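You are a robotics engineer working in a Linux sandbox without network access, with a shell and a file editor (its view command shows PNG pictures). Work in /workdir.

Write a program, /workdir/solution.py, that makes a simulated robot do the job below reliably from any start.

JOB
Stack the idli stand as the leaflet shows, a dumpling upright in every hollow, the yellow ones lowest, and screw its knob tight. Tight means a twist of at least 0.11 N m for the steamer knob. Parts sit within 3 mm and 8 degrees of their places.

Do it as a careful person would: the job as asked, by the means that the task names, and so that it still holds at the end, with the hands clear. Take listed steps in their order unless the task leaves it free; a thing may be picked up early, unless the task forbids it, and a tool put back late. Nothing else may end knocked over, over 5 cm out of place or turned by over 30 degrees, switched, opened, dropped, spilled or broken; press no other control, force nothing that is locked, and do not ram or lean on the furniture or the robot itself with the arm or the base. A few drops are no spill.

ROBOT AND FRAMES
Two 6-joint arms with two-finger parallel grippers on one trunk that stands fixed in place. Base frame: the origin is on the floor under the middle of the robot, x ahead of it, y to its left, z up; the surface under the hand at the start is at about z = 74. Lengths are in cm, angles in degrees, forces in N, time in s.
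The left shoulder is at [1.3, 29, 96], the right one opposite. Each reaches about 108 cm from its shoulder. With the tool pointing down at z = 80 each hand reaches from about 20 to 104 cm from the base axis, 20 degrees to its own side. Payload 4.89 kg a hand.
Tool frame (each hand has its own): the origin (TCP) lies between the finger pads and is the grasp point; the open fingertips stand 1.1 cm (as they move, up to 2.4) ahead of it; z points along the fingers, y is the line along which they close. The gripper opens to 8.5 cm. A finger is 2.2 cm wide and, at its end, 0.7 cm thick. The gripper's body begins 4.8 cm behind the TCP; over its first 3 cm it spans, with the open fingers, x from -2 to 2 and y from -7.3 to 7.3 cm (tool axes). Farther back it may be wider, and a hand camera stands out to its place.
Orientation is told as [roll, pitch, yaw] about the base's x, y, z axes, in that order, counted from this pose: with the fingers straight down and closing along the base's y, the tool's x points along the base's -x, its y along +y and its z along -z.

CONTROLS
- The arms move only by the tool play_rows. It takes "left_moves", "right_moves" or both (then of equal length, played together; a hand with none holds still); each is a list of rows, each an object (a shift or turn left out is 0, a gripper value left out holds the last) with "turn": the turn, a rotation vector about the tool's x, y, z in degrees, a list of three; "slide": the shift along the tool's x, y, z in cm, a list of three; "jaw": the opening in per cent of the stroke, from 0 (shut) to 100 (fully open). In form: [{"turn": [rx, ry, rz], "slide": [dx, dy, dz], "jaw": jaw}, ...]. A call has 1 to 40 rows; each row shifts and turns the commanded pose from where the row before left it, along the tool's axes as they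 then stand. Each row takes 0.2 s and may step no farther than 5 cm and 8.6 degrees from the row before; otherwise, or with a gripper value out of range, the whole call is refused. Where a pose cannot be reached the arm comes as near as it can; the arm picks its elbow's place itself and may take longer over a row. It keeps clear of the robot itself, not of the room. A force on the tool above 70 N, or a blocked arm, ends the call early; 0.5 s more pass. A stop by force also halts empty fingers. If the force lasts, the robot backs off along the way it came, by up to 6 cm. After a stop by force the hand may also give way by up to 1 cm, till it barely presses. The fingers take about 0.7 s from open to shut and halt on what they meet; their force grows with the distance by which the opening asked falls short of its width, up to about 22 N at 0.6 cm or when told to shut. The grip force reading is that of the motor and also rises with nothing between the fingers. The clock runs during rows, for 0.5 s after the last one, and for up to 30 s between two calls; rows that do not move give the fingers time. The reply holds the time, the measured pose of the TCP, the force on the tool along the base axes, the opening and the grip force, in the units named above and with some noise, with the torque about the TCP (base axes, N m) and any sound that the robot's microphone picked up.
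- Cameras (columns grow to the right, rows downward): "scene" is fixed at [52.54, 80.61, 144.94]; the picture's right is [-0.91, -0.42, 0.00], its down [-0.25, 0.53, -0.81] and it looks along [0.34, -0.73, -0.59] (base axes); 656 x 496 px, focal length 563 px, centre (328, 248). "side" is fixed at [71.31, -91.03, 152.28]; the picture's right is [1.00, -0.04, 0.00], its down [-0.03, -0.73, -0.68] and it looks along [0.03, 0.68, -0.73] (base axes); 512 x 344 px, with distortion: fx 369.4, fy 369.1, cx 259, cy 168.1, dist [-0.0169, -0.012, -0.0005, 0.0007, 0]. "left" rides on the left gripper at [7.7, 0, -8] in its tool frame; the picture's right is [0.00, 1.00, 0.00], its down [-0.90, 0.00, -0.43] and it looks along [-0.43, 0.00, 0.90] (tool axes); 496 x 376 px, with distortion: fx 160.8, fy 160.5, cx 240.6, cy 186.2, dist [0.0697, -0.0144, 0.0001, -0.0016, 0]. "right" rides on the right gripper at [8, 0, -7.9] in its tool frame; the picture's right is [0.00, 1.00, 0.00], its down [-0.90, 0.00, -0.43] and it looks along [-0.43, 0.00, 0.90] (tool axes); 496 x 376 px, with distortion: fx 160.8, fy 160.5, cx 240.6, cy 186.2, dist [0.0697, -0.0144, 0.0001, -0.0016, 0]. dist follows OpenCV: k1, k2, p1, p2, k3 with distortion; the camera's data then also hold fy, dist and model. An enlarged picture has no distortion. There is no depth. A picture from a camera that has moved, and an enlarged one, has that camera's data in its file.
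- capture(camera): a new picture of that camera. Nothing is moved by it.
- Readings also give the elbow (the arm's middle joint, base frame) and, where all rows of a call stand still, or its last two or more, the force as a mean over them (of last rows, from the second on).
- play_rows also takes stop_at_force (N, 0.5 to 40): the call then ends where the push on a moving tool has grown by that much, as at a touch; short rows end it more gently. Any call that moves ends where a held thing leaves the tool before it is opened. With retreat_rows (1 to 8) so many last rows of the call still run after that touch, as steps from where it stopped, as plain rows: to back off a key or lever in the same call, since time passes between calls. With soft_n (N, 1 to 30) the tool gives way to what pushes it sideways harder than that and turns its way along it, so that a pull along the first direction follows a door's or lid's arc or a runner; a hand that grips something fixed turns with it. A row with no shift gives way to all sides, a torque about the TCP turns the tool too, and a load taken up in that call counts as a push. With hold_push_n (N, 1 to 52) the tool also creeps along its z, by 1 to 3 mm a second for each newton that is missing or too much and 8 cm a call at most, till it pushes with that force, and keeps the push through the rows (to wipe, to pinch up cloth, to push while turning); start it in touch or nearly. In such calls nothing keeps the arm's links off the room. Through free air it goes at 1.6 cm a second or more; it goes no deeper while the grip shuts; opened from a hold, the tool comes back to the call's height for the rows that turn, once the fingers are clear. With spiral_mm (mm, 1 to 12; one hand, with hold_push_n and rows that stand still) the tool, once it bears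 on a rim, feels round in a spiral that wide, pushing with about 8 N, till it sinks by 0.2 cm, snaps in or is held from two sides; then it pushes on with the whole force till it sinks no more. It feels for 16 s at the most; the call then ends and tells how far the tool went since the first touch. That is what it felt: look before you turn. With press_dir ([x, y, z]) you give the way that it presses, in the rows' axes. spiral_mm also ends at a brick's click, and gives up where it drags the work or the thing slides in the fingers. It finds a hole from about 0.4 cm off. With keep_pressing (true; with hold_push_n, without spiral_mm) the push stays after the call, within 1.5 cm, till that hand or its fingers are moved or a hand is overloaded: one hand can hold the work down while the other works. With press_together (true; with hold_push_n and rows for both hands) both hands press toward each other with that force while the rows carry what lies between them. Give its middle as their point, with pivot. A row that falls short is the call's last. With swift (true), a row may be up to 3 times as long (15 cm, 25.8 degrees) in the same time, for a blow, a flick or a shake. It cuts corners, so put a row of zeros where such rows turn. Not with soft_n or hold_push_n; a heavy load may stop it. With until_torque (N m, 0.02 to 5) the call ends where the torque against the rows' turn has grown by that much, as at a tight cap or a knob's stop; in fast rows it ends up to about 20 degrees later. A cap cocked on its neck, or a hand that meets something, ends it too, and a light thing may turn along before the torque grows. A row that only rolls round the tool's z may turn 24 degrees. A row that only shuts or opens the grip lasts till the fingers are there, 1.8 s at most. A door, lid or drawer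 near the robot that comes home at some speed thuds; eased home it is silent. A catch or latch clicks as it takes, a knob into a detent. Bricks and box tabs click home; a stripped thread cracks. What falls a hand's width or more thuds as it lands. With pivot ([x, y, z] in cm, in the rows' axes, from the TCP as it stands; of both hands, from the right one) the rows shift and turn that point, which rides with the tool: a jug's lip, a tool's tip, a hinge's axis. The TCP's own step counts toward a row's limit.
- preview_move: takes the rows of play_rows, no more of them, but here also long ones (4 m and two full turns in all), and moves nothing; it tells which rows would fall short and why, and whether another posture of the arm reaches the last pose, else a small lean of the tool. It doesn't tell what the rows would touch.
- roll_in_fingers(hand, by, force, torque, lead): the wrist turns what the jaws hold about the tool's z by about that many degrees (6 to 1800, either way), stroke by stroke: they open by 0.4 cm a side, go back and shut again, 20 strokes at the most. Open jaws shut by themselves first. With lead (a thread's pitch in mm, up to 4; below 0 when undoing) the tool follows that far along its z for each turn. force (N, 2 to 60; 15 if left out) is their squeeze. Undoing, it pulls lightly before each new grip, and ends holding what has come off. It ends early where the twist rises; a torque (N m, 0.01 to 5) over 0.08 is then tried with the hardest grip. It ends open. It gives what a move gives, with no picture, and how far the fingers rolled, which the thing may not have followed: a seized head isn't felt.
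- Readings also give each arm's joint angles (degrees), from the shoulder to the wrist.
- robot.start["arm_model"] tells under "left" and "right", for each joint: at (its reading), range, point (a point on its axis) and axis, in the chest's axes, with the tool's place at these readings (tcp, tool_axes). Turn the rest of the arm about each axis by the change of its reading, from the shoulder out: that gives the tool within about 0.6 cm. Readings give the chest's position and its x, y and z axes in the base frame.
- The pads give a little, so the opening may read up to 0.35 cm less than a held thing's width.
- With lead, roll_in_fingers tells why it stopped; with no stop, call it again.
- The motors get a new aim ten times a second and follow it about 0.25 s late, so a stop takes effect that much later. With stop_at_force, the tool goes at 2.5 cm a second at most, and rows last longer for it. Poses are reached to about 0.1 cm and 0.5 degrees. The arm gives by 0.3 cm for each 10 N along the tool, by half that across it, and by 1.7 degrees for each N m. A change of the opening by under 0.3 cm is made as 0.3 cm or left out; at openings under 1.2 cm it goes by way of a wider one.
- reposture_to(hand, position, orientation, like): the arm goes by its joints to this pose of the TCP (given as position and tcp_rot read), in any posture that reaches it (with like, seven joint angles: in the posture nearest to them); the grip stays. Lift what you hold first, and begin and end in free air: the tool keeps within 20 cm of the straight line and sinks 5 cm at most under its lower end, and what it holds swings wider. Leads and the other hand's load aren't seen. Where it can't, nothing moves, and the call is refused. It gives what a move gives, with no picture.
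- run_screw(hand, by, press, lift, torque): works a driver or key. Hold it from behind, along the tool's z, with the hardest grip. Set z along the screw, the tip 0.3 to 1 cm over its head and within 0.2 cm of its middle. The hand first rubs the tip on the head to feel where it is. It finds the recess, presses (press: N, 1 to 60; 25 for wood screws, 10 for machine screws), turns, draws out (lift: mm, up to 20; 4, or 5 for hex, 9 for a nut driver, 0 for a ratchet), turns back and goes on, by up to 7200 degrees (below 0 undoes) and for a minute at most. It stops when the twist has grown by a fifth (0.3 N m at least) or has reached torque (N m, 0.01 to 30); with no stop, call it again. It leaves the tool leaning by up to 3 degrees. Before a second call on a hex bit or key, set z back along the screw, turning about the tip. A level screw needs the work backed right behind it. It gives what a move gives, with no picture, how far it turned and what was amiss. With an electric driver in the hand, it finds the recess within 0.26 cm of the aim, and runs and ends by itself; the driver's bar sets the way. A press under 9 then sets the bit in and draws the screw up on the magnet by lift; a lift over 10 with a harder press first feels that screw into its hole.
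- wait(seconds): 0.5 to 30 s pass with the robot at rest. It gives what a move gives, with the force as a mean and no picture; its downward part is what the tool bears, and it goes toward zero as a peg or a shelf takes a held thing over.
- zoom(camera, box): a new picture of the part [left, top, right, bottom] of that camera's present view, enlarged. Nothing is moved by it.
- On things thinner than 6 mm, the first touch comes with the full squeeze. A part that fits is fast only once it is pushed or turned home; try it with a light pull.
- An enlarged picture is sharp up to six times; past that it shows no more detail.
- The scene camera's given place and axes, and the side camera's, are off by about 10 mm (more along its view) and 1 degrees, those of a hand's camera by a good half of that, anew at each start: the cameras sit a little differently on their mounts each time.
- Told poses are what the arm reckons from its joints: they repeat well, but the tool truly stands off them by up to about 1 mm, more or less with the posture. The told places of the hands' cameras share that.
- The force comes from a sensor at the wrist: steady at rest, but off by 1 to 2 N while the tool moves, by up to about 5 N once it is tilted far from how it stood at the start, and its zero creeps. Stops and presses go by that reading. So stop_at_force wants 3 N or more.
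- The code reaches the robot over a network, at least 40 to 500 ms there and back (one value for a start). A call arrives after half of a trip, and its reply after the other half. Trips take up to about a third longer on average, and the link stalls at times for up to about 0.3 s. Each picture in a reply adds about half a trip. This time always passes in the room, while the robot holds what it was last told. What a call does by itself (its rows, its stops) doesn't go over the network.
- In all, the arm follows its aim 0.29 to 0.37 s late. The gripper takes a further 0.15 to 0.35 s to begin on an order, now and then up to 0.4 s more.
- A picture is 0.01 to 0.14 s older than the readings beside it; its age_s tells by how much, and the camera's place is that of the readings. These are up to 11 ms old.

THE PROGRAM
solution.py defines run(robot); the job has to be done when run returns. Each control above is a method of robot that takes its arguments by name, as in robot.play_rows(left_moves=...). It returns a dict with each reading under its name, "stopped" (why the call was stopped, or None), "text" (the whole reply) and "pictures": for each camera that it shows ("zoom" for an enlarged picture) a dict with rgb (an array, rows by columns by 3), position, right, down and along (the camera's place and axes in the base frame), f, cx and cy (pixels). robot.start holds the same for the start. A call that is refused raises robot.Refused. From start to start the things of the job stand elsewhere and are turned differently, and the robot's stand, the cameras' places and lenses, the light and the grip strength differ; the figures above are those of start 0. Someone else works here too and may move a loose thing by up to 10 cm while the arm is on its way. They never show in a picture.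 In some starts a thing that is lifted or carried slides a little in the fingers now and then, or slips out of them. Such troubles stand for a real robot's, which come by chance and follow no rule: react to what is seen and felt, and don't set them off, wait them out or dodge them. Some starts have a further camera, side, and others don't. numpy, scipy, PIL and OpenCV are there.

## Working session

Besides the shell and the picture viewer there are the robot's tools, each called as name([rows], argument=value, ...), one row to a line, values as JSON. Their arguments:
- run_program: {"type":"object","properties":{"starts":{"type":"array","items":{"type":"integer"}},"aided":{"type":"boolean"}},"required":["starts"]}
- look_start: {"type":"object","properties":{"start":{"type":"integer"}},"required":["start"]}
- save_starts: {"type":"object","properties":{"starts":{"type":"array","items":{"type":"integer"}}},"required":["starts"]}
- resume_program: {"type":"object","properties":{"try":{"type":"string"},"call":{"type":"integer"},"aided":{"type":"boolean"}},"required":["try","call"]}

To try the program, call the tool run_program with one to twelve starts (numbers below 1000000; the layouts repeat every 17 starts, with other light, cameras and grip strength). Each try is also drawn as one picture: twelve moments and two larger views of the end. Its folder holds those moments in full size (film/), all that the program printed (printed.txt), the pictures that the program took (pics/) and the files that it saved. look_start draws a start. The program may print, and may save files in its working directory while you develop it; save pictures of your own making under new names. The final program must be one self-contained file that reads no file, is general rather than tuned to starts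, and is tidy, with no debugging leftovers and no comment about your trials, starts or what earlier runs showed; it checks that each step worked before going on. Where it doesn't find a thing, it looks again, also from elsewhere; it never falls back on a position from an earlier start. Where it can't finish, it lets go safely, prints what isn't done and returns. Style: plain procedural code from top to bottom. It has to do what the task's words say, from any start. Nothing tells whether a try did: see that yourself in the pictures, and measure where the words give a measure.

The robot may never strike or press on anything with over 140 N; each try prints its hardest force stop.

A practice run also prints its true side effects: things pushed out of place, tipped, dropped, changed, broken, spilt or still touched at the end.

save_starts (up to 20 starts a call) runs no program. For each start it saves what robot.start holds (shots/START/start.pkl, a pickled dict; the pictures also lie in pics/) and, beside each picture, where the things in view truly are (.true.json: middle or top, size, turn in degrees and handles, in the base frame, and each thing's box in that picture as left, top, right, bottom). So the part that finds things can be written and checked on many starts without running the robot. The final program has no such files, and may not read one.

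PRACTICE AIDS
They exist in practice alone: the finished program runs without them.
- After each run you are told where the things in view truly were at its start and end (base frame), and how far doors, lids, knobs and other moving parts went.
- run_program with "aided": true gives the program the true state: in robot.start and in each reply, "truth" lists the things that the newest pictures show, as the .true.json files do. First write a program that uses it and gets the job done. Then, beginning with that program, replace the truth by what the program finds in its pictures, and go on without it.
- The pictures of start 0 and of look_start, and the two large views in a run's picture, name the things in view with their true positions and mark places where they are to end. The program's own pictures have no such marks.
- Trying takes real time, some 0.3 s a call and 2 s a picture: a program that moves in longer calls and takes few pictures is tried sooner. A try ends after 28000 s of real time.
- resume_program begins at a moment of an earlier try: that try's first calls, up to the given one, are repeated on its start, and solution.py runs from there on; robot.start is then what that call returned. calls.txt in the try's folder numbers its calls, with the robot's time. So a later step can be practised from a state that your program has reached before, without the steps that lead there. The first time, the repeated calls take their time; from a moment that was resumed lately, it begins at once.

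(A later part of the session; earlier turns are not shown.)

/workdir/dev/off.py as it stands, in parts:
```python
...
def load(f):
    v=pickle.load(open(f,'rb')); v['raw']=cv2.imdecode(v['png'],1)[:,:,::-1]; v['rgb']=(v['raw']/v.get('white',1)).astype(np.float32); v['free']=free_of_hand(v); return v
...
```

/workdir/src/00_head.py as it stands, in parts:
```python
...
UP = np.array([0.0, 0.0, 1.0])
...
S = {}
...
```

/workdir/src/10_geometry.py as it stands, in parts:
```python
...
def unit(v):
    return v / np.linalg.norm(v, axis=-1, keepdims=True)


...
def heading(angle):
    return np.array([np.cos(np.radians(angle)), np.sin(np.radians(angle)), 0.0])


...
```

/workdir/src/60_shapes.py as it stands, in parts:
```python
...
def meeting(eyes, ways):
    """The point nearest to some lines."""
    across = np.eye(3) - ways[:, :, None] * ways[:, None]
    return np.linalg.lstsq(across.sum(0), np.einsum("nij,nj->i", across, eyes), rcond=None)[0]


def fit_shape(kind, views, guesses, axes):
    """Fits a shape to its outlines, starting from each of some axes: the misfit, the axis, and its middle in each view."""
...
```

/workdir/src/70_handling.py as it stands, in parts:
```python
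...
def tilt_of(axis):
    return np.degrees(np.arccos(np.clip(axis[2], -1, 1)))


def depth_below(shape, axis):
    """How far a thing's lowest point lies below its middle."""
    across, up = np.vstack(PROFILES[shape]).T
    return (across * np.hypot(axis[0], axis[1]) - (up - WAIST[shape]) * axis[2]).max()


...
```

```bash
cd /workdir; cat > /tmp/b3.py <<'E'
exec(open('/workdir/dev/off.py').read())
import time
ex=pickle.load(open('/tmp/exams.pkl','rb'))
axes = [UP, -UP] + [unit(heading(way) + rise * UP) for way in range(0, 360, 90) for rise in (0.6, -0.6)]
t0=time.time()
for e in ex:
    if e['mis']>0.032 or (e['kind']=='pointed' and e['base']<0.5) or (e['tilt']<1 and e['mis']<0.02 and e['n']%3): continue
    V=[load(f) for f in e['views']]; g=V[0]['args'][0]; k=e['kind']; eyes=np.array([v['camera'][:3,3] for v in V])
    f=fit_shape(k,V,[g]*len(V),[UP]); g=meeting(eyes,unit(f[2]-eyes))
    f=fit_shape(k,V,[g]*len(V),axes); m=meeting(eyes,unit(f[2]-eyes))
    print('%s/%d %.0f %d %.2f -> %.0f %d %.2f'%(e['run'][:3]+e['run'][9:],e['n'],e['mis']*1000,e['tilt'],e['base'],f[0]*1000,tilt_of(f[1]),m[2]-74-depth_below(k,f[1])),sorted({(round(x[0]*1000),round(tilt_of(x[1]))) for x in S['dbg'] if x[1]@f[1]<0.9})[:2])
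print(time.time()-t0)
E
python3 /tmp/b3.py
```

```text
01531/44 25 6 0.93 -> 15 2 0.96 [(22, 177), (25, 47)]
01640/75 23 0 0.04 -> 21 1 -0.02 [(25, 145), (26, 171)]
01640/88 16 156 -0.09 -> 17 156 -0.14 [(24, 12), (24, 39)]
02234/87 31 102 -0.43 -> 29 104 -0.44 [(34, 46), (34, 74)]
02234/119 23 6 0.83 -> 11 2 0.87 [(20, 175), (24, 47)]
02234/135 17 0 -0.03 -> 13 3 -0.10 [(23, 175), (25, 46)]
02240/67 21 0 -0.02 -> 19 1 -0.09 [(24, 47), (24, 145)]
02240/81 13 157 -0.06 -> 15 157 -0.11 [(22, 11), (23, 40)]
02240/90 23 59 -0.06 -> 23 59 -0.12 [(25, 58), (28, 25)]
02240/99 16 0 -0.09 -> 16 3 -0.19 [(21, 171), (23, 45)]
02240/126 21 0 0.01 -> 15 1 -0.06 [(23, 175), (24, 47)]
02240/135 21 0 -0.11 -> 17 3 -0.22 [(22, 176), (25, 45)]
02240/240 31 0 0.99 -> 26 0 0.95 [(31, 37), (32, 153)]
02240/314 32 0 1.04 -> 28 0 1.00 [(32, 137), (33, 47)]
03531/46 20 0 -0.02 -> 18 2 -0.06 [(21, 46), (24, 46)]
03531/72 30 178 0.67 -> 18 5 0.86 [(19, 36), (23, 143)]
03531/81 18 69 0.02 -> 16 70 0.01 [(28, 111), (28, 119)]
03531/94 12 107 -0.06 -> 13 106 -0.08 [(23, 74), (24, 61)]
03531/129 14 0 0.03 -> 14 2 -0.03 [(23, 175), (24, 46)]
03534/72 13 0 0.03 -> 11 1 -0.02 [(20, 175), (23, 47)]
03534/85 23 6 0.86 -> 10 2 0.91 [(20, 175), (23, 47)]
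03534/98 22 7 0.87 -> 9 1 0.94 [(20, 174), (23, 48)]
03534/111 17 0 0.02 -> 15 2 -0.03 [(22, 169), (24, 47)]
03534/150 16 0 -0.00 -> 15 1 -0.04 [(21, 171), (23, 48)]
03553/44 15 1 0.06 -> 14 1 0.03 [(22, 178), (24, 39)]
03553/99 14 0 -0.02 -> 12 1 -0.06 [(21, 172), (24, 47)]
03553/138 14 0 -0.01 -> 13 0 -0.04 [(21, 176), (23, 48)]
03557/71 22 0 -0.01 -> 19 1 -0.10 [(24, 29), (24, 161)]
03557/84 18 156 -0.16 -> 21 156 -0.23 [(28, 11), (30, 46)]
03557/97 16 156 -0.23 -> 19 155 -0.30 [(25, 139), (27, 17)]
03557/110 19 156 -0.22 -> 22 156 -0.28 [(26, 139), (28, 19)]
03557/123 14 156 -0.22 -> 19 156 -0.30 [(31, 13), (32, 40)]
03557/131 22 0 -0.01 -> 21 1 -0.09 [(24, 48), (24, 159)]
03557/140 22 0 0.06 -> 19 1 -0.04 [(26, 47), (26, 175)]
03557/153 18 0 -0.03 -> 16 2 -0.13 [(22, 174), (26, 45)]
03557/166 15 156 -0.08 -> 17 156 -0.15 [(27, 39), (27, 142)]
03557/174 13 156 -0.22 -> 16 156 -0.29 [(27, 16), (28, 39)]
03557/182 14 156 -0.15 -> 17 156 -0.22 [(28, 16), (29, 38)]
03557/190 13 157 -0.14 -> 17 156 -0.21 [(27, 13), (28, 39)]
03557/198 16 156 -0.07 -> 17 156 -0.15 [(27, 16), (27, 38)]
03557/206 14 157 -0.13 -> 17 156 -0.20 [(27, 16), (28, 40)]
42.48098015785217
```

```bash
cd /workdir; wc -l src/*.py dev/*.py; cat dev/build.sh; cat dev/sub.py; cat dev/dbg.py; cat dev/full.py
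```

```text
    60 src/00_head.py
   201 src/10_geometry.py
   101 src/20_motion.py
   115 src/30_camera.py
   175 src/40_plates.py
   208 src/50_survey.py
   140 src/60_shapes.py
   356 src/70_handling.py
   171 src/75_stand.py
   384 src/80_rims.py
    66 src/95_main.py
    43 dev/ba.py
    74 dev/base.py
    44 dev/dbg.py
    39 dev/e1.py
    37 dev/e2.py
    48 dev/e3.py
    24 dev/e4.py
    30 dev/e5.py
     7 dev/full.py
    14 dev/g1.py
    18 dev/g2.py
    13 dev/g3.py
     5 dev/g4.py
    16 dev/g5.py
    25 dev/g6.py
    25 dev/g7.py
    11 dev/k1.py
    13 dev/k2.py
    11 dev/k3.py
     4 dev/k4.py
    11 dev/mkcal.py
    22 dev/off.py
    10 dev/ol.py
    13 dev/r1.py
    28 dev/r2.py
    22 dev/r3.py
    10 dev/s1.py
    25 dev/s2.py
     7 dev/show.py
    13 dev/sub.py
  2639 total
#!/bin/bash
cd /workdir; cat src/*.py > solution.py
if [ -n "$1" ]; then cat dev/dbg.py >> solution.py; for f in "$@"; do cat dev/$f.py >> solution.py; done; fi
python3 -c "import ast;ast.parse(open('solution.py').read())"
def sub(f,a,b,n=1):
    import glob
    f=glob.glob('/workdir/src/%s*'%f)[0]
    s=open(f).read(); assert s.count(a)>=1,(f,a); assert n==0 or s.count(a)==n,(f,a,s.count(a)); open(f,'w').write(s.replace(a,b))
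def redef(f,name,text):
    import glob,re
    f=glob.glob('/workdir/src/%s*'%f)[0]; s=open(f).read()
    m=re.search(r'^def %s\(.*?(?=^\S|\Z)'%name,s.replace('\ndef %s('%name,'\ndef %s('%name),re.S|re.M) 
    start=s.index('def %s('%name) if s.startswith('def %s('%name) else s.index('\ndef %s('%name)+1
    m=re.search(r'\n\n\n(?=\S)',s[start:]); end=start+m.start()+1 if m else len(s)
    if text: s=s[:start]+text.strip('\n')+'\n'+s[end:]
    else: s=s[:start-2]+s[end:]
    open(f,'w').write(s)


import pickle, time, os
np.set_printoptions(precision=2,suppress=True,linewidth=200,legacy='1.25')
D={'n':0,'calls':0,'log':None}
def save(view,name,**kw):
    if view is None: return
    v={k:x for k,x in view.items() if k not in('rgb','free','raw')}; v.update(kw); v['white']=S['white'][view['hand']].copy()
    v['png']=cv2.imencode('.png',view['raw'][:,:,::-1])[1]
    pickle.dump(v,open(name+'.pkl','wb'))
def fmt(a):
    if isinstance(a,(float,np.floating)): return '%.2f'%a
    if isinstance(a,tuple): return ' '.join(fmt(x) for x in a)
    return str(a)
def trace(view,name,*args):
    D['n']+=1
    save(view,'v%03d_%s'%(D['n'],name.replace(' ','_')),args=args)
    if D['log'] is None: D['log']=open('log.txt','w')
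    D['log'].write('%d c%d t%.0f %s %s\n'%(D['n'],D['calls'],S['reply'].get('time_s',0),name,fmt(args))); D['log'].flush()
def save_quiet(view,name,*args):
    D['n']+=1; save(view,'v%03d_%s'%(D['n'],name.replace(' ','_')),args=args)
class Counting:
    def __init__(s,r): s.r=r; s.start=r.start; s.Refused=r.Refused
    def __getattr__(s,n):
        f=getattr(s.r,n)
        def g(**k):
            D['calls']+=1; r=f(**k)
            if 'truth' in r: D['truth']=r['truth']
            if r.get('stopped') or 'sound' in r.get('text','').lower(): trace(None,'REPLY',n,str(r.get('stopped'))[:70],[l for l in r['text'].split('\n') if 'sound' in l.lower()],[(r.get(h+'_opening'),r.get(h+'_grasp_force'),r.get(h+'_force')) for h in HANDS])
            return r
        return g
def checkpoint(name):
    st={k:v for k,v in S.items() if k not in('robot','reply') and not isinstance(k,tuple)}
    st['lens']={h:{k:(v if k!='rgb' else v[:,:,:1]*0) for k,v in S['robot'].start['pictures'][h].items()} for h in HANDS}
    pickle.dump((st,D['calls']),open('state_%s.pkl'%name,'wb')); trace(None,'CHECKPOINT',name)
def restore(robot,path):
    st,calls=pickle.load(open(path,'rb')); S.clear(); S.update(st); S.setdefault('held',{}); S['robot']=Counting(robot); D['calls']=calls
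    S['robot'].start=dict(robot.start,pictures=st['lens']); S['reply']=S['robot'].wait(seconds=0.5)
def drift(hand):
    off=np.linalg.inv(S["aim"][hand])@pose_of(hand)
    if D.get('dl') is None: D['dl']=open('drift.txt','w')
    import sys; fr=sys._getframe(2); names=[]
    while fr and len(names)<3: names.append(fr.f_code.co_name); fr=fr.f_back
    D['dl'].write('%d %s %.2f %.2f %s %s\n'%(D['calls'],hand,np.linalg.norm(off[:3,3]),np.linalg.norm(turn_of(off)),off[:3,3],' '.join(names))); D['dl'].flush()

_see_to=see_to; _set_up=set_up
def see_to(name,*a):
    ok=_see_to(name,*a)
    if ok: checkpoint(name.replace('dumpling ','d').replace(' of plate ','p').replace(' ','_'))
    return ok
def set_up(robot): _set_up(Counting(robot))
```

```bash
cd /workdir; cat src/00_head.py src/10_geometry.py src/20_motion.py
```

```text
"""Stacks the idli stand: spacers, plates and dumplings in the leaflet's order, then the knob.

Lengths are in cm and angles in degrees. A pose is a 4 x 4 matrix in the base frame.
"""
import itertools

import cv2
import numpy as np
from scipy import ndimage
from scipy.optimize import least_squares
from scipy.spatial.transform import Rotation

HANDS = ("right", "left")
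UP = np.array([0.0, 0.0, 1.0])

# The arms.
UPPER_ARM, FOREARM, WRIST_SIDE, WRIST_LINK, TOOL_LENGTH = 42.5, 39.2, 13.4, 10.0, 24.2
FULL_REACH = 81.2
WRIST_TURN = 168.0
STROKE = 8.5
FINGERS_DOWN = np.diag([-1.0, 1.0, -1.0, 1.0])

# The parts.
FOOT_RADIUS, BOSS_HEIGHT, ROD_RADIUS, TIP_RADIUS, ROD_HEIGHT = 6.6, 1.2, 0.3, 0.18, 15.85
SPACER_RADIUS, BORE_RADIUS = 1.0, 0.35
SPACER_HEIGHT = {"short": 2.0, "long": 4.4}
PLATE_RADIUS, DECK_HEIGHT, DECK_THICKNESS, RIM_HEIGHT = 9.15, 1.5, 0.3, 0.9
HOLLOW_OFFSET, HOLLOW_RADIUS, HOLLOW_DEPTH = 5.2, 3.1, 1.2
STEAM_HOLES = np.array([[r * np.cos(np.radians(a + b)), r * np.sin(np.radians(a + b)), 0.0]
                        for a in (0, 90, 180, 270) for r, b in ((2.4, 0), (6.6, 0), (7.7, 6), (7.7, -6))])
BOARD_HEIGHT, LEAFLET_HEIGHT, LEAFLET_SLOPE = 1.0, 32.0, 0.25
PROFILES = {"round": [[(0, 0), (1.04, 0), (1.55, 0.39), (1.8, 1.09), (1.75, 1.79), (1.4, 2.5), (0.79, 2.91), (0, 3.03)]],
            "pointed": [[(0, 0), (1.1, 0), (1.54, 0.42), (1.74, 1.14), (1.59, 1.95), (0.27, 3.52), (0, 3.69)]],
            "short": [[(0, 0), (1.0, 0), (1.0, 2.0), (0, 2.0)]],
            "long": [[(0, 0), (1.0, 0), (1.0, 4.4), (0, 4.4)]],
            "knob": [[(0, 0), (0.88, 0), (0.88, 1.4), (0, 1.4)],
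                     [(0, 0.8), (0.88, 0.8), (1.46, 1.39), (1.46, 2.29), (1.19, 2.63), (0, 2.63)]]}

# How high above its base each small thing is gripped, how wide it is there, and where that point lies in the tool.
WAIST = {"round": 1.35, "pointed": 1.3, "short": 1.45, "long": 3.3, "knob": 1.85}
WIDTH = {"round": 3.6, "pointed": 3.5, "short": 2.0, "long": 2.0, "knob": 2.9}
GRIP_POINT = {"round": (-0.4, 0, 1.45), "pointed": (-0.45, 0, 1.5), "short": (0, 0, 1.7), "long": (0, 0, 1.4),
              "knob": (0, 0, 1.7)}
RESTING = {"round": (0, 55, 106, 157), "pointed": (0, 101, 130), "short": (0, 90), "long": (0, 90), "knob": (0, 67, 90, 180)}
DUMPLINGS = ("round", "pointed")
SOFT_GRIP, RELEASE_HEIGHT, TIP_OVER_WAIST = 3.475, 0.6, 2.2
FINAL_TWIST, LEAD = 0.2, 1.0

# With the tool leaning this far, its camera looks straight down on what the fingers hold.
LEAN = 40.0
PITCHES = np.arange(-45, 51, 5)
RIM_LEAN, RIM_GRIP_HEIGHT = 25.0, 0.3
TRAVEL_HEIGHT = 23.0
CELL = 0.25

S = {}


class Failed(Exception):
    """A step did not work."""


# ---------------------------------------------------------------- geometry

def unit(v):
    return v / np.linalg.norm(v, axis=-1, keepdims=True)


def wrap(angle, period=360.0):
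    return (angle + period / 2) % period - period / 2


def heading(angle):
    return np.array([np.cos(np.radians(angle)), np.sin(np.radians(angle)), 0.0])


def bearing(v):
    return np.degrees(np.arctan2(v[1], v[0]))


def span(a, b):
    """The level distance between two points."""
    return np.hypot(a[0] - b[0], a[1] - b[1])


def frame(place=(0, 0, 0), turn=(0, 0, 0)):
    """The pose at a place, turned by a rotation vector."""
    pose = np.eye(4)
    pose[:3, :3] = Rotation.from_rotvec(np.radians(turn)).as_matrix()
    pose[:3, 3] = place
    return pose


def turn_of(pose):
    return np.degrees(Rotation.from_matrix(pose[:3, :3]).as_rotvec())


def apply(pose, points):
    return np.asarray(points, float) @ pose[:3, :3].T + pose[:3, 3]


def shifted(pose, shift):
    moved = pose.copy()
    moved[:3, 3] += shift
    return moved


def tool_pose(place, roll, pitch, yaw, point=(0, 0, 0)):
    """The pose of a tool that has its given point at a place."""
    pose = np.eye(4)
    pose[:3, :3] = Rotation.from_euler("xyz", [roll, pitch, yaw], degrees=True).as_matrix()
    pose = pose @ FINGERS_DOWN
    pose[:3, 3] = np.asarray(place, float) - pose[:3, :3] @ np.asarray(point, float)
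    return pose


def at_height(place, height):
    """The point over a place, so high above the table."""
    return np.array([place[0], place[1], S["table"] + height])


# ---------------------------------------------------------------- reach and clearance

def posture(hand, pose):
    """How far the arm is stretched, how far its wrist is turned, its bearing and points along its links."""
    side = 1.0 if hand == "right" else -1.0
    shoulder = S["shoulder"][hand]
    wrist = pose[:3, 3] - TOOL_LENGTH * pose[:3, 2]
    way = bearing(wrist - shoulder) - side * np.degrees(np.arcsin(min(1.0, WRIST_SIDE / span(wrist, shoulder))))
    ahead, across = heading(way), heading(way + 90)
    link = unit(np.cross(pose[:3, 2], across))
    bend = wrist - WRIST_LINK * link
    end = bend - side * WRIST_SIDE * across
    stretch = np.linalg.norm(end - shoulder)
    twist = np.degrees(np.arctan2(np.cross(link, pose[:3, 0]) @ pose[:3, 2], -link @ pose[:3, 0]))
    rise = np.arctan2(end[2] - shoulder[2], (end - shoulder) @ ahead) + np.arccos(np.clip(
        (UPPER_ARM ** 2 + stretch ** 2 - FOREARM ** 2) / (2 * UPPER_ARM * stretch), -1, 1))
    elbow = shoulder + UPPER_ARM * (np.cos(rise) * ahead + np.sin(rise) * UP)
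    links = np.vstack([np.linspace(pose[:3, 3] - 17 * pose[:3, 2], wrist, 3), np.linspace(wrist, bend, 3),
                       np.linspace(bend, end, 4), np.linspace(end, elbow, 10)])
    return stretch, twist, way, links


def reachable(hand, pose):
    stretch, twist, _, _ = posture(hand, pose)
    return 25 < stretch < FULL_REACH and abs(twist) < WRIST_TURN


def angles_of(hand, pose):
    """Roll, pitch and yaw of a pose, the yaw counted the way that the wrist has to turn."""
    angles = Rotation.from_matrix((pose @ FINGERS_DOWN)[:3, :3]).as_euler("xyz", degrees=True)
    _, twist, way, _ = posture(hand, pose)
    angles[2] = way + twist + wrap(angles[2] - way - twist)
    return angles


def fingertip(opening):
    """How far the fingertips stand ahead of the TCP."""
    return np.sqrt(5.715 ** 2 - (opening / 2 - 0.55) ** 2) - 3.295


def hand_boxes(opening):
    """Boxes round the fingers, the body and the camera, as ranges along the tool's axes."""
    tip, pad = fingertip(opening), opening / 2
    finger = [((-1.1, 1.1), (pad, pad + 0.7), (tip - 3.8, tip)),
              ((-0.9, 0.9), (pad, pad + 1.3), (tip - 4.6, tip - 0.7)),
              ((-1.8, 1.8), (pad - 0.3, pad + 3.0), (-5.0, tip - 4.0))]
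    other = [(x, (-y[1], -y[0]), z) for x, y, z in finger]
    width = 6.5 + 0.1 * opening
    return finger + other + [((-2.0, 2.0), (-width, width), (-10.0, -4.8)), ((-4.0, 4.0), (-4.3, 4.3), (-17.0, -10.0)),
                             ((-5.8, -3.2), (-1.7, 1.7), (-12.9, -8.4)), ((3.8, 10.3), (-1.7, 1.7), (-13.0, -8.5))]


def hand_points(opening):
    key = ("hand", round(opening, 1))
    if key not in S:
        points = []
        for box in hand_boxes(opening):
            grid = np.stack(np.meshgrid(*[np.linspace(a, b, int((b - a) / 1.1) + 2) for a, b in box]), -1).reshape(-1, 3)
            points.append(grid[((grid == grid.min(0)) | (grid == grid.max(0))).any(1)])
        S[key] = np.vstack(points)
    return S[key]


def outline_of(thing):
    """Upright cylinders round a thing, as (x, y, radius, height)."""
    x, y = thing["at"][:2]
    if thing["kind"] == "plate":
        return [(x, y, PLATE_RADIUS, DECK_HEIGHT + RIM_HEIGHT)]
    if thing["kind"] != "foot":
        return [(x, y, 1.9 if thing["kind"] in DUMPLINGS else 1.5, 5.4)]
    return [(x, y, FOOT_RADIUS, BOSS_HEIGHT), (x, y, SPACER_RADIUS, S["stack"]), (x, y, ROD_RADIUS, ROD_HEIGHT)]


def obstacles(skip):
    """Upright cylinders (x, y, radius, z of the top) round the things on the table and on the stand.

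    Skip is a thing, or "rod" for work along the rod, or "hollow" for work in the top plate's hollows.
    """
    cylinders = [(0.0, 0.0, 0.0, 0.0)] + [part for thing in S["things"] if thing is not skip
                                          for part in outline_of(thing)[:1 if skip == "rod" else None]]
    if S["tiers"]:
        deck = S["tiers"][-1]["deck"]
        cylinders.append((*S["foot"]["at"][:2], PLATE_RADIUS, deck + (-2.5 if skip == "hollow" else RIM_HEIGHT)))
        for index in S["tiers"][-1]["filled"]:
            cylinders += [(*hollow(index)[:2], 1.8, deck + 1.2), (*hollow(index)[:2], 1.0, deck + 2.4)]
    return np.array(cylinders) + [0, 0, 0, S["table"]]


def hollow(index):
    """The middle of the bottom of a hollow of the top plate."""
    tier = S["tiers"][-1]
    return at_height(S["foot"]["at"], tier["deck"] - HOLLOW_DEPTH) + HOLLOW_OFFSET * heading(tier["yaw"] + 45 + 90 * index)


def outside(out, over):
    """The distance from a body, given the distances from its side and its top."""
    return np.where((out > 0) & (over > 0), np.hypot(out, over), np.maximum(out, over))


def leaflet_gap(points):
    if "leaflet" not in S:
        return np.full(len(points), np.inf)
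    front, right, left = S["leaflet"]
    height = points[:, 2] - S["table"]
    beside = np.maximum(right - points[:, 1], points[:, 1] - left)
    return outside(outside(front + LEAFLET_SLOPE * height - points[:, 0], beside), height - LEAFLET_HEIGHT)


def board_gap(points):
    if "board" not in S:
        return np.full(len(points), np.inf)
    pose, half = S["board"]
    local = apply(np.linalg.inv(pose), points)
    return outside((np.abs(local[:, :2]) - half).max(1), local[:, 2])


def gaps(points, skip=None):
    """The distance of each point from the nearest thing."""
    cylinders = obstacles(skip)
    out = np.hypot(points[:, None, 0] - cylinders[:, 0], points[:, None, 1] - cylinders[:, 1]) - cylinders[:, 2]
    return np.minimum(outside(out, points[:, None, 2] - cylinders[:, 3]).min(1), leaflet_gap(points))


def clearance(hand, pose, opening, skip=None):
    """How near the hand and the arm come to the things on the table. The fingertips may come near the table."""
    local, links = hand_points(opening), posture(hand, pose)[3]
    points = apply(pose, local)
    ground = np.minimum(points[:, 2] - S["table"], board_gap(points)) + np.where(local[:, 2] > -1.5, 0.6, -0.2)
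    return min(gaps(points, skip).min(), ground.min(), gaps(links, skip).min() - 6.5, links[:, 2].min() - S["table"] - 7.5)


def apart(hand, pose, other_pose):
    """How near an arm comes to the other one."""
    mine, other = (np.vstack([posture(h, p)[3], apply(p, [(0, 0, -2), (0, 0, -9), (5, 0, -10)])])
                   for h, p in ((hand, pose), (other_hand(hand), other_pose)))
    return np.linalg.norm(mine[:, None] - other, axis=2).min() - 13.0


def other_hand(hand):
    return HANDS[1 - HANDS.index(hand)]


# ---------------------------------------------------------------- motion

def reading(hand, name):
    return np.array(S["reply"][hand + "_" + name], float)


def pose_of(hand):
    return tool_pose(reading(hand, "position"), *reading(hand, "tcp_rot"))


def opening_of(hand):
    return float(reading(hand, "opening"))


def note(hand, reply):
    """Keeps a reply, and where it leaves the hand. True if the call was stopped."""
    S["reply"] = reply
    drift(hand)
    S["aim"][hand] = pose_of(hand)
    return bool(reply["stopped"])


def follow(hand, poses, step=4.5, opening=None, **options):
    """Moves the tool through poses, in rows of at most the given step. True if it was stopped on the way."""
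    rows, last = [], S["aim"][hand]
    for pose in poses:
        change = np.linalg.inv(last) @ pose
        turn = turn_of(change)
        count = int(max(np.linalg.norm(change[:3, 3]) / step, np.linalg.norm(turn) / 8.3)) + 1
        for i in range(count):
            slide = frame(turn=-turn * i / count)[:3, :3] @ change[:3, 3] / count
            rows.append({"slide": slide.tolist(), "turn": (turn / count).tolist()})
        last = pose
    if opening is not None:
        rows[0]["jaw"] = 100 * opening / STROKE
    if not options:
        rows.append({})
    for first in range(0, len(rows), 40):
        for row in rows[first:first + 40]:
            S["aim"][hand] = S["aim"][hand] @ frame(row.get("slide", (0, 0, 0)), row.get("turn", (0, 0, 0)))
        if note(hand, S["robot"].play_rows(**{hand + "_moves": rows[first:first + 40]}, **options)):
            return True
    return False


def move(hand, poses, step=4.5, opening=None):
    """A move through free air."""
    if follow(hand, poses, step, opening):
        raise Failed("the %s hand was %s" % (hand, S["reply"]["stopped"]))


def set_jaw(hand, opening):
    note(hand, S["robot"].play_rows(**{hand + "_moves": [{"jaw": 100 * opening / STROKE}, {}]}))


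def raised(pose):
    """A pose brought up to where the hand passes over everything."""
    return shifted(pose, UP * max(0.0, S["table"] + TRAVEL_HEIGHT - pose[2, 3]))


def drawn_in(hand, pose):
    """A pose drawn toward the shoulder till it is in reach and clear of the leaflet."""
    for _ in range(80):
        stretch, _, _, links = posture(hand, pose)
        points = apply(pose, np.vstack([hand_points(STROKE), S["load"][hand]]))
        gap = min(leaflet_gap(links).min() - 7.0, leaflet_gap(points).min() - 1.0)
        if stretch < FULL_REACH and gap > 0:
            break
        pose = shifted(pose, 0.5 * heading(bearing(S["shoulder"][hand] - pose[:3, 3])))
    return pose


def glide(hand, start, goal, step=4.0):
    """Poses from one pose to another that turn the wrist the way it can go and stay in reach."""
    first, last = angles_of(hand, start), angles_of(hand, goal)
    count = int(max(np.linalg.norm(goal[:3, 3] - start[:3, 3]) / step, np.linalg.norm(last - first) / (1.9 * step))) + 1
    return [drawn_in(hand, tool_pose(start[:3, 3] + (goal[:3, 3] - start[:3, 3]) * i / count,
                                     *(first + (last - first) * i / count))) for i in range(1, count)] + [goal]


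def route(hand, goal, step=4.0):
    """Poses that lead up, across and down to a goal."""
    start = S["aim"][hand]
    stops = [start, drawn_in(hand, raised(start)), drawn_in(hand, raised(goal)), goal]
    return [pose for a, b in zip(stops, stops[1:]) if not np.allclose(a, b) for pose in glide(hand, a, b, step)] or [goal]


def park(hand):
    """Takes a hand out of the other's way."""
    place = at_height(S["shoulder"][hand] + [42, 12 if hand == "left" else -12, 0], TRAVEL_HEIGHT + 5)
    if span(place, S["aim"][hand][:3, 3]) > 1:
        move(hand, route(hand, tool_pose(place, 0, 0, np.clip(angles_of(hand, S["aim"][hand])[2], -120, 120))))


def travel(hand, goal, step=4.0, opening=None, beside=False):
    """Goes to a pose over the things. The other hand makes room, unless this one is to work beside it."""
    if not beside:
        park(other_hand(hand))
    move(hand, route(hand, goal, step), step + 0.5, opening)
```

```bash
cd /workdir; cat src/30_camera.py src/40_plates.py
```

```text
# ---------------------------------------------------------------- cameras

def told_camera(picture):
    pose = np.eye(4)
    pose[:3, :3] = np.column_stack([picture["right"], picture["down"], picture["along"]])
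    pose[:3, 3] = picture["position"]
    return pose


def mount_of(hand):
    """The pose of a hand's camera in the tool frame."""
    return S["mount"][hand] @ S["mount_error"][hand]


def project(view, points):
    local = apply(np.linalg.inv(view["camera"]), points)
    return view["f"] * local[..., :2] / np.maximum(local[..., 2:], 0.1) + view["centre"]


def rays(view, pixels):
    flat = (np.asarray(pixels, float) - view["centre"]) / view["f"]
    return unit(np.concatenate([flat, np.ones_like(flat[..., :1])], -1) @ view["camera"][:3, :3].T)


def onto_plane(view, pixels, point, normal=UP):
    """Where the lines of sight through pixels meet a plane."""
    eye, ways = view["camera"][:3, 3], rays(view, pixels)
    return eye + ways * (((point - eye) @ normal) / (ways @ normal))[..., None]


def sample(image, pixels):
    pixels = pixels.astype(np.float32)
    return cv2.remap(image, pixels[..., 0], pixels[..., 1], cv2.INTER_LINEAR, borderMode=cv2.BORDER_REPLICATE)


def look(hand, point, radius):
    """An enlarged picture of what lies within a radius of a point."""
    lens = S["robot"].start["pictures"][hand]
    height, width = lens["rgb"].shape[:2]
    local = apply(np.linalg.inv(pose_of(hand) @ mount_of(hand)), point)
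    ball = local + radius * unit(np.array([d for d in itertools.product((-1.0, 0.0, 1.0), repeat=3) if any(d)]))
    flat = ball[:, :2] / np.maximum(ball[:, 2:], 0.1)
    pixels = flat * lens["f"] + [lens["cx"], lens["cy"]]
    size = np.array([width, height])
    half = size / 2 * np.clip((np.ptp(pixels, axis=0) / size).max(), 1 / 6, 0.9)
    middle = np.clip((pixels.min(0) + pixels.max(0)) / 2, half, size - half)
    box = [int(round(v)) for v in np.concatenate([middle - half, middle + half])]
    picture = S["robot"].zoom(camera=hand, box=box)["pictures"]["zoom"]
    told = told_camera(picture)
    return corrected({"hand": hand, "raw": picture["rgb"], "told": told, "tool": told @ np.linalg.inv(S["mount"][hand]),
                      "f": np.array([picture["f"], picture.get("fy", picture["f"])]),
                      "centre": np.array([picture["cx"], picture["cy"]]), "opening": opening_of(hand)})


def corrected(view):
    """A view with what is known by now of its camera's mount and colour cast."""
    view = dict(view, camera=view["told"] @ S["mount_error"][view["hand"]],
                rgb=(view["raw"] / S["white"][view["hand"]]).astype(np.float32))
    return dict(view, free=free_of_hand(view))


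def free_of_hand(view):
    """A mask of the pixels that the hand's own fingers leave free."""
    free = np.ones(view["rgb"].shape[:2], np.uint8)
    for box in hand_boxes(view["opening"])[:7]:
        corners = apply(view["tool"], list(itertools.product(*box)))
        cv2.fillConvexPoly(free, cv2.convexHull(np.clip(project(view, corners), -9000, 9000).astype(np.int32)), 0)
    return free


def in_sight(hand, pose, point, radius):
    """Whether the camera of a hand at a pose shows all round a point, clear of the fingers."""
    x, y, z = apply(np.linalg.inv(pose @ mount_of(hand)), point)
    return z > 0 and abs(x) + 1.6 * radius < 1.25 * z and -1.0 * z < y - 1.4 * radius and y + radius < 0.33 * z


def viewpoint(hand, point, eye, radius, pitches=(LEAN, 20, 0), yaws=None, other_poses=()):
    """A pose that puts a hand's camera at or near the eye's place and shows a point, or None."""
    _, pitch_now, yaw_now = angles_of(hand, S["aim"][hand])
    choices = []
    for pitch in pitches:
        for yaw in yaw_now + np.arange(-180, 180, 20) if yaws is None else yaws:
            wanted = tool_pose(eye, 0, pitch, yaw, mount_of(hand)[:3, 3])
            pose = drawn_in(hand, wanted)
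            if reachable(hand, pose) and in_sight(hand, pose, point, radius):
                room = min([12.0] + [apart(hand, pose, other) for other in other_poses])
                cost = abs(angles_of(hand, pose)[2] - yaw_now) + abs(pitch - pitch_now) - 30 * room
                choices += [(cost + 30 * span(pose[:3, 3], wanted[:3, 3]), pose)] if room > 1 else []
    for _, pose in sorted(choices, key=lambda choice: choice[0]):
        if all(clearance(hand, step, STROKE) > 1.5 for step in (pose, drawn_in(hand, raised(pose)))):
            return pose
    return None


def go_and_see(hand, point, eye, radius, **options):
    """Takes a picture of a point from the eye's place or near it. None if the hand cannot get there."""
    pose = viewpoint(hand, point, eye, radius, **options)
    if pose is None:
        return None
    travel(hand, pose, opening=STROKE)
    return look(hand, point, radius)


def set_up(robot):
    start = robot.start
    S.clear()
    S.update(robot=robot, reply=start, table=74.0, things=[], tiers=[], stack=BOSS_HEIGHT, attempt=0,
             shoulder={}, aim={}, mount={}, mount_error={}, white={}, load={}, held={})
    for hand in HANDS:
        S["shoulder"][hand] = np.add(start["chest position"], start["arm_model"][hand]["point"][0])
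        S["aim"][hand] = pose_of(hand)
        S["mount"][hand] = np.linalg.inv(pose_of(hand)) @ told_camera(start["pictures"][hand])
        S["mount_error"][hand], S["white"][hand], S["load"][hand] = np.eye(4), np.ones(3), np.zeros((0, 3))


# ---------------------------------------------------------------- plates, and the cameras' true mounts

def disc(radius):
    return cv2.getStructuringElement(cv2.MORPH_ELLIPSE, (2 * int(radius) + 1,) * 2)


def flatten(view, pose, radius, cell):
    """The picture as it lies on a pose's x-y plane, where it is valid, and the cells' places in that plane."""
    ticks = np.arange(-radius, radius + cell / 2, cell)
    grid = np.stack(np.meshgrid(ticks, ticks, [0.0]), -1)[:, :, 0]
    pixels = project(view, apply(pose, grid))
    return sample(view["rgb"], pixels), usable(view, pixels), grid


def usable(view, pixels):
    inside = ((pixels > 1) & (pixels < np.array(view["free"].shape[::-1]) - 2)).all(-1)
    return inside & (sample(view["free"], pixels) > 0)


def dark_spots(view, pose, radius):
    """Small dark spots on a bright plane, as places in that plane."""
    rgb, valid, grid = flatten(view, pose, radius, 0.05)
    light = cv2.GaussianBlur(rgb[..., 1], (0, 0), 1.0)
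    around = cv2.morphologyEx(light, cv2.MORPH_CLOSE, disc(7))
    depth = (around - light) / (around + 10)
    count, labels, stats, _ = cv2.connectedComponentsWithStats(((depth > 0.25) & valid).astype(np.uint8))
    sizes = stats[:, 2:4]
    good = [i for i in range(1, count) if 3 <= sizes[i].min() and sizes[i].max() <= min(12, 1.7 * sizes[i].min())]
    middles = np.array(ndimage.center_of_mass(depth - 0.2, labels, good)).reshape(-1, 2)
    return grid[0, 0] + 0.05 * np.column_stack([middles[:, ::-1], np.zeros(len(middles))])


def match_holes(view, guess, reach, turns=range(0, 90, 2)):
    """Pairs a plate's steam holes with dark spots: the plate's pose in the guessed plane, the holes, their pixels."""
    spots = dark_spots(view, guess, PLATE_RADIUS + reach)
    best, pose = 0.0, np.eye(4)
    for turn in turns:
        shifts = (spots[:, None] - apply(frame(turn=turn * UP), STEAM_HOLES)).reshape(-1, 3)
        shifts = shifts[np.linalg.norm(shifts, axis=1) < reach]
        votes = np.exp(-((shifts[:, None] - shifts) ** 2).sum(-1) / 0.3 ** 2).sum(1)
        if len(votes) and votes.max() > best:
            best, pose = votes.max(), frame(shifts[votes.argmax()], turn * UP)
    if best < 3:
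        return None
    apart = np.linalg.norm(apply(pose, STEAM_HOLES)[:, None] - spots, axis=2)
    found = apart.min(1) < 0.5
    if found.sum() < 7:
        return None
    return guess @ pose, STEAM_HOLES[found], project(view, apply(guess, spots[apart.argmin(1)][found]))


def misses(view, points, pixels):
    """By how many cm points miss the lines of sight through their pixels."""
    depth = apply(np.linalg.inv(view["camera"]), points)[:, 2:]
    return ((project(view, points) - pixels) * depth / view["f"]).ravel()


def plate_pose(view, guess, reach, level=True, turns=range(0, 90, 2)):
    """The pose of a plate's deck from its steam holes, or None."""
    for _ in range(2):
        match = match_holes(view, guess, reach, turns)
        if match is None:
            return None
        pose, holes, pixels = match
        stiff = np.array([0, 0, 0.01, 1, 1, 0]) if level else np.full(6, 0.001)
        fit = least_squares(lambda q: np.append(misses(view, apply(pose @ frame(q[:3], q[3:]), holes), pixels), stiff * q),
                            np.zeros(6), loss="cauchy", f_scale=0.04)
        guess, reach, turns = pose @ frame(fit.x[:3], fit.x[3:]), 0.5, [0]
    return guess if (np.abs(fit.fun[:-6]).reshape(-1, 2).max(1) < 0.08).sum() >= 7 else None


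def pair_views(views, error, place):
    """Each picture of one plate with the holes that it shows, and that plate's rough pose."""
    pairs, plate = [], None
    for view in views:
        match = match_holes(dict(view, camera=view["told"] @ error), frame(place), 3.0)
        if match is not None:
            plate = match[0] if plate is None else plate
            quarter = 90 * round(bearing((np.linalg.inv(plate) @ match[0])[:3, 0]) / 90)
            pairs.append((view, apply(frame(turn=quarter * UP), match[1]), match[2]))
    return pairs, plate


def fit_mount(views, place):
    """The error of a camera's mount, and the pose of a plate, from several pictures of that plate. Or None."""
    error = max((frame(along * UP) for along in (0.0, -1.5, 1.5)),
                key=lambda tried: sum(len(holes) for _, holes, _ in pair_views(views, tried, place)[0]))
    for _ in range(2):
        pairs, plate = pair_views(views, error, place)
        if len(pairs) < 4:
            return None

        def errors(q):
            return np.concatenate([0.01 * q[:6]] + [
                misses(dict(view, camera=view["told"] @ frame(q[:3], q[3:6])),
                       apply(plate @ frame(q[6:9], q[9] * UP), holes), pixels) for view, holes, pixels in pairs])

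        fit = least_squares(errors, np.zeros(10), loss="soft_l1", f_scale=0.04)
        error, plate = frame(fit.x[:3], fit.x[3:6]), plate @ frame(fit.x[6:9], fit.x[9] * UP)
        place = plate[:3, 3]
    return (error, plate) if np.percentile(np.abs(fit.fun), 90) < 0.12 else None


def white_of(colours):
    """The colour cast of the pale ones among some pixels."""
    colours = np.reshape(colours, (-1, 3)).astype(float)
    low, high = colours.min(1), colours.max(1)
    pale = colours[(low > 80) & (high < 245) & (high < 1.4 * low)]
    return np.median(pale / pale[:, 1:2], axis=0) if len(pale) > 100 else np.ones(3)


def calibrate(hand, place):
    """Finds how a hand's camera truly sits, and its colour cast, from pictures of a plate all round. True if it did."""
    way = bearing(place - S["shoulder"][hand]) + (9 if hand == "left" else -9)
    views = []
    for turn, pitch in ((140, 45), (70, 10), (0, -15), (0, 10), (-70, 10), (-140, 45)):
        along = (tool_pose(place, 0, pitch + 8, way + turn) @ mount_of(hand))[:3, 2]
        eye = place - along * max(34, (TRAVEL_HEIGHT + 11) / -along[2])
        views.append(go_and_see(hand, place, eye, PLATE_RADIUS + 1.5, pitches=[pitch], yaws=[way + turn]))
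    views = [view for view in views if view is not None]
    found = fit_mount(views, place)
    if found is None:
        return False
    S["mount_error"][hand], plate = found
    S["white"][hand] *= white_of([flatten(corrected(view), plate, 5.5, 0.25)[0] for view in views])
    S.setdefault("decks", []).append(plate[2, 3])
    return True


def deck_edges():
    """Points on the edges of a plate's hollows and steam holes, and the ways across those edges."""
    circles = [(HOLLOW_OFFSET * heading(a), HOLLOW_RADIUS, 6) for a in range(45, 360, 90)] + [(h, 0.18, 60) for h in STEAM_HOLES]
    ways = [(middle, radius, heading(a)) for middle, radius, step in circles for a in range(0, 360, step)]
    return np.array([middle + radius * way for middle, radius, way in ways]), np.array([way for _, _, way in ways])


def edge_strength(view, slopes, pose, points, ways):
    """How clearly a picture has an edge across each way at points of a pose, from -1 to 1; and the pixels."""
    pixels = project(view, apply(pose, points))
    along = unit(project(view, apply(pose, points + 0.02 * np.cross(UP, ways))) - pixels)
    slope = sample(slopes, pixels.reshape(len(pixels), -1, 2)).reshape(pixels.shape)
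    across, beside = along[..., 0] * slope[..., 1] - along[..., 1] * slope[..., 0], (along * slope).sum(-1)
    valid = usable(view, pixels.reshape(len(pixels), -1, 2)).reshape(pixels.shape[:-1])
    return valid * (across ** 2 - beside ** 2) / (across ** 2 + beside ** 2 + 0.12 ** 2), pixels, along


def track_plate(view, guesses, stiff=0.0):
    """The pose of a plate's deck from the edges on it, starting at the best of some guesses, and a score up to 1."""
    points, ways = deck_edges()
    light = np.sqrt(view["rgb"][..., 1] + 5)
    coarse, fine = (np.dstack(np.gradient(cv2.GaussianBlur(light, (0, 0), blur))[::-1]) for blur in (2.0, 0.9))
    scores = [edge_strength(view, 2 * coarse, guess, points[:240], ways[:240])[0].mean() for guess in guesses]
    results = []
    for index in np.argsort(scores)[::-1][:3]:
        pose = guesses[index]
        for reach, count in ((0.45, 240), (0.25, 240), (0.12, None), (0.06, None)):
            offsets = np.linspace(-reach, reach, 25)[:, None]
            strength, pixels, along = edge_strength(view, fine, pose, points[:count, None] + offsets * ways[:count, None], ways[:count, None])
            best = (np.arange(len(pixels)), (strength - 0.1 * (offsets.T / reach) ** 2).argmax(1))
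            good = strength[best] > 0.25
            if good.sum() < 30:
                break
            pixels, along, chosen = pixels[best][good], along[best][good], points[:count][good]

            def errors(q):
                missed = misses(view, apply(pose @ frame(q[:3], q[3:]), chosen), pixels).reshape(-1, 2)
                return np.concatenate([missed[:, 0] * along[:, 1] - missed[:, 1] * along[:, 0], 0.01 * q, stiff * q[3:5]])

            q = least_squares(errors, np.zeros(6), loss="cauchy", f_scale=reach / 4, max_nfev=15).x
            pose = pose @ frame(q[:3], q[3:])
        strength = edge_strength(view, fine, pose, points[:240], ways[:240])[0]
        results.append((pose, float(strength.sum() / max(150, np.count_nonzero(strength)))))
    return max(results, key=lambda result: result[1])
```

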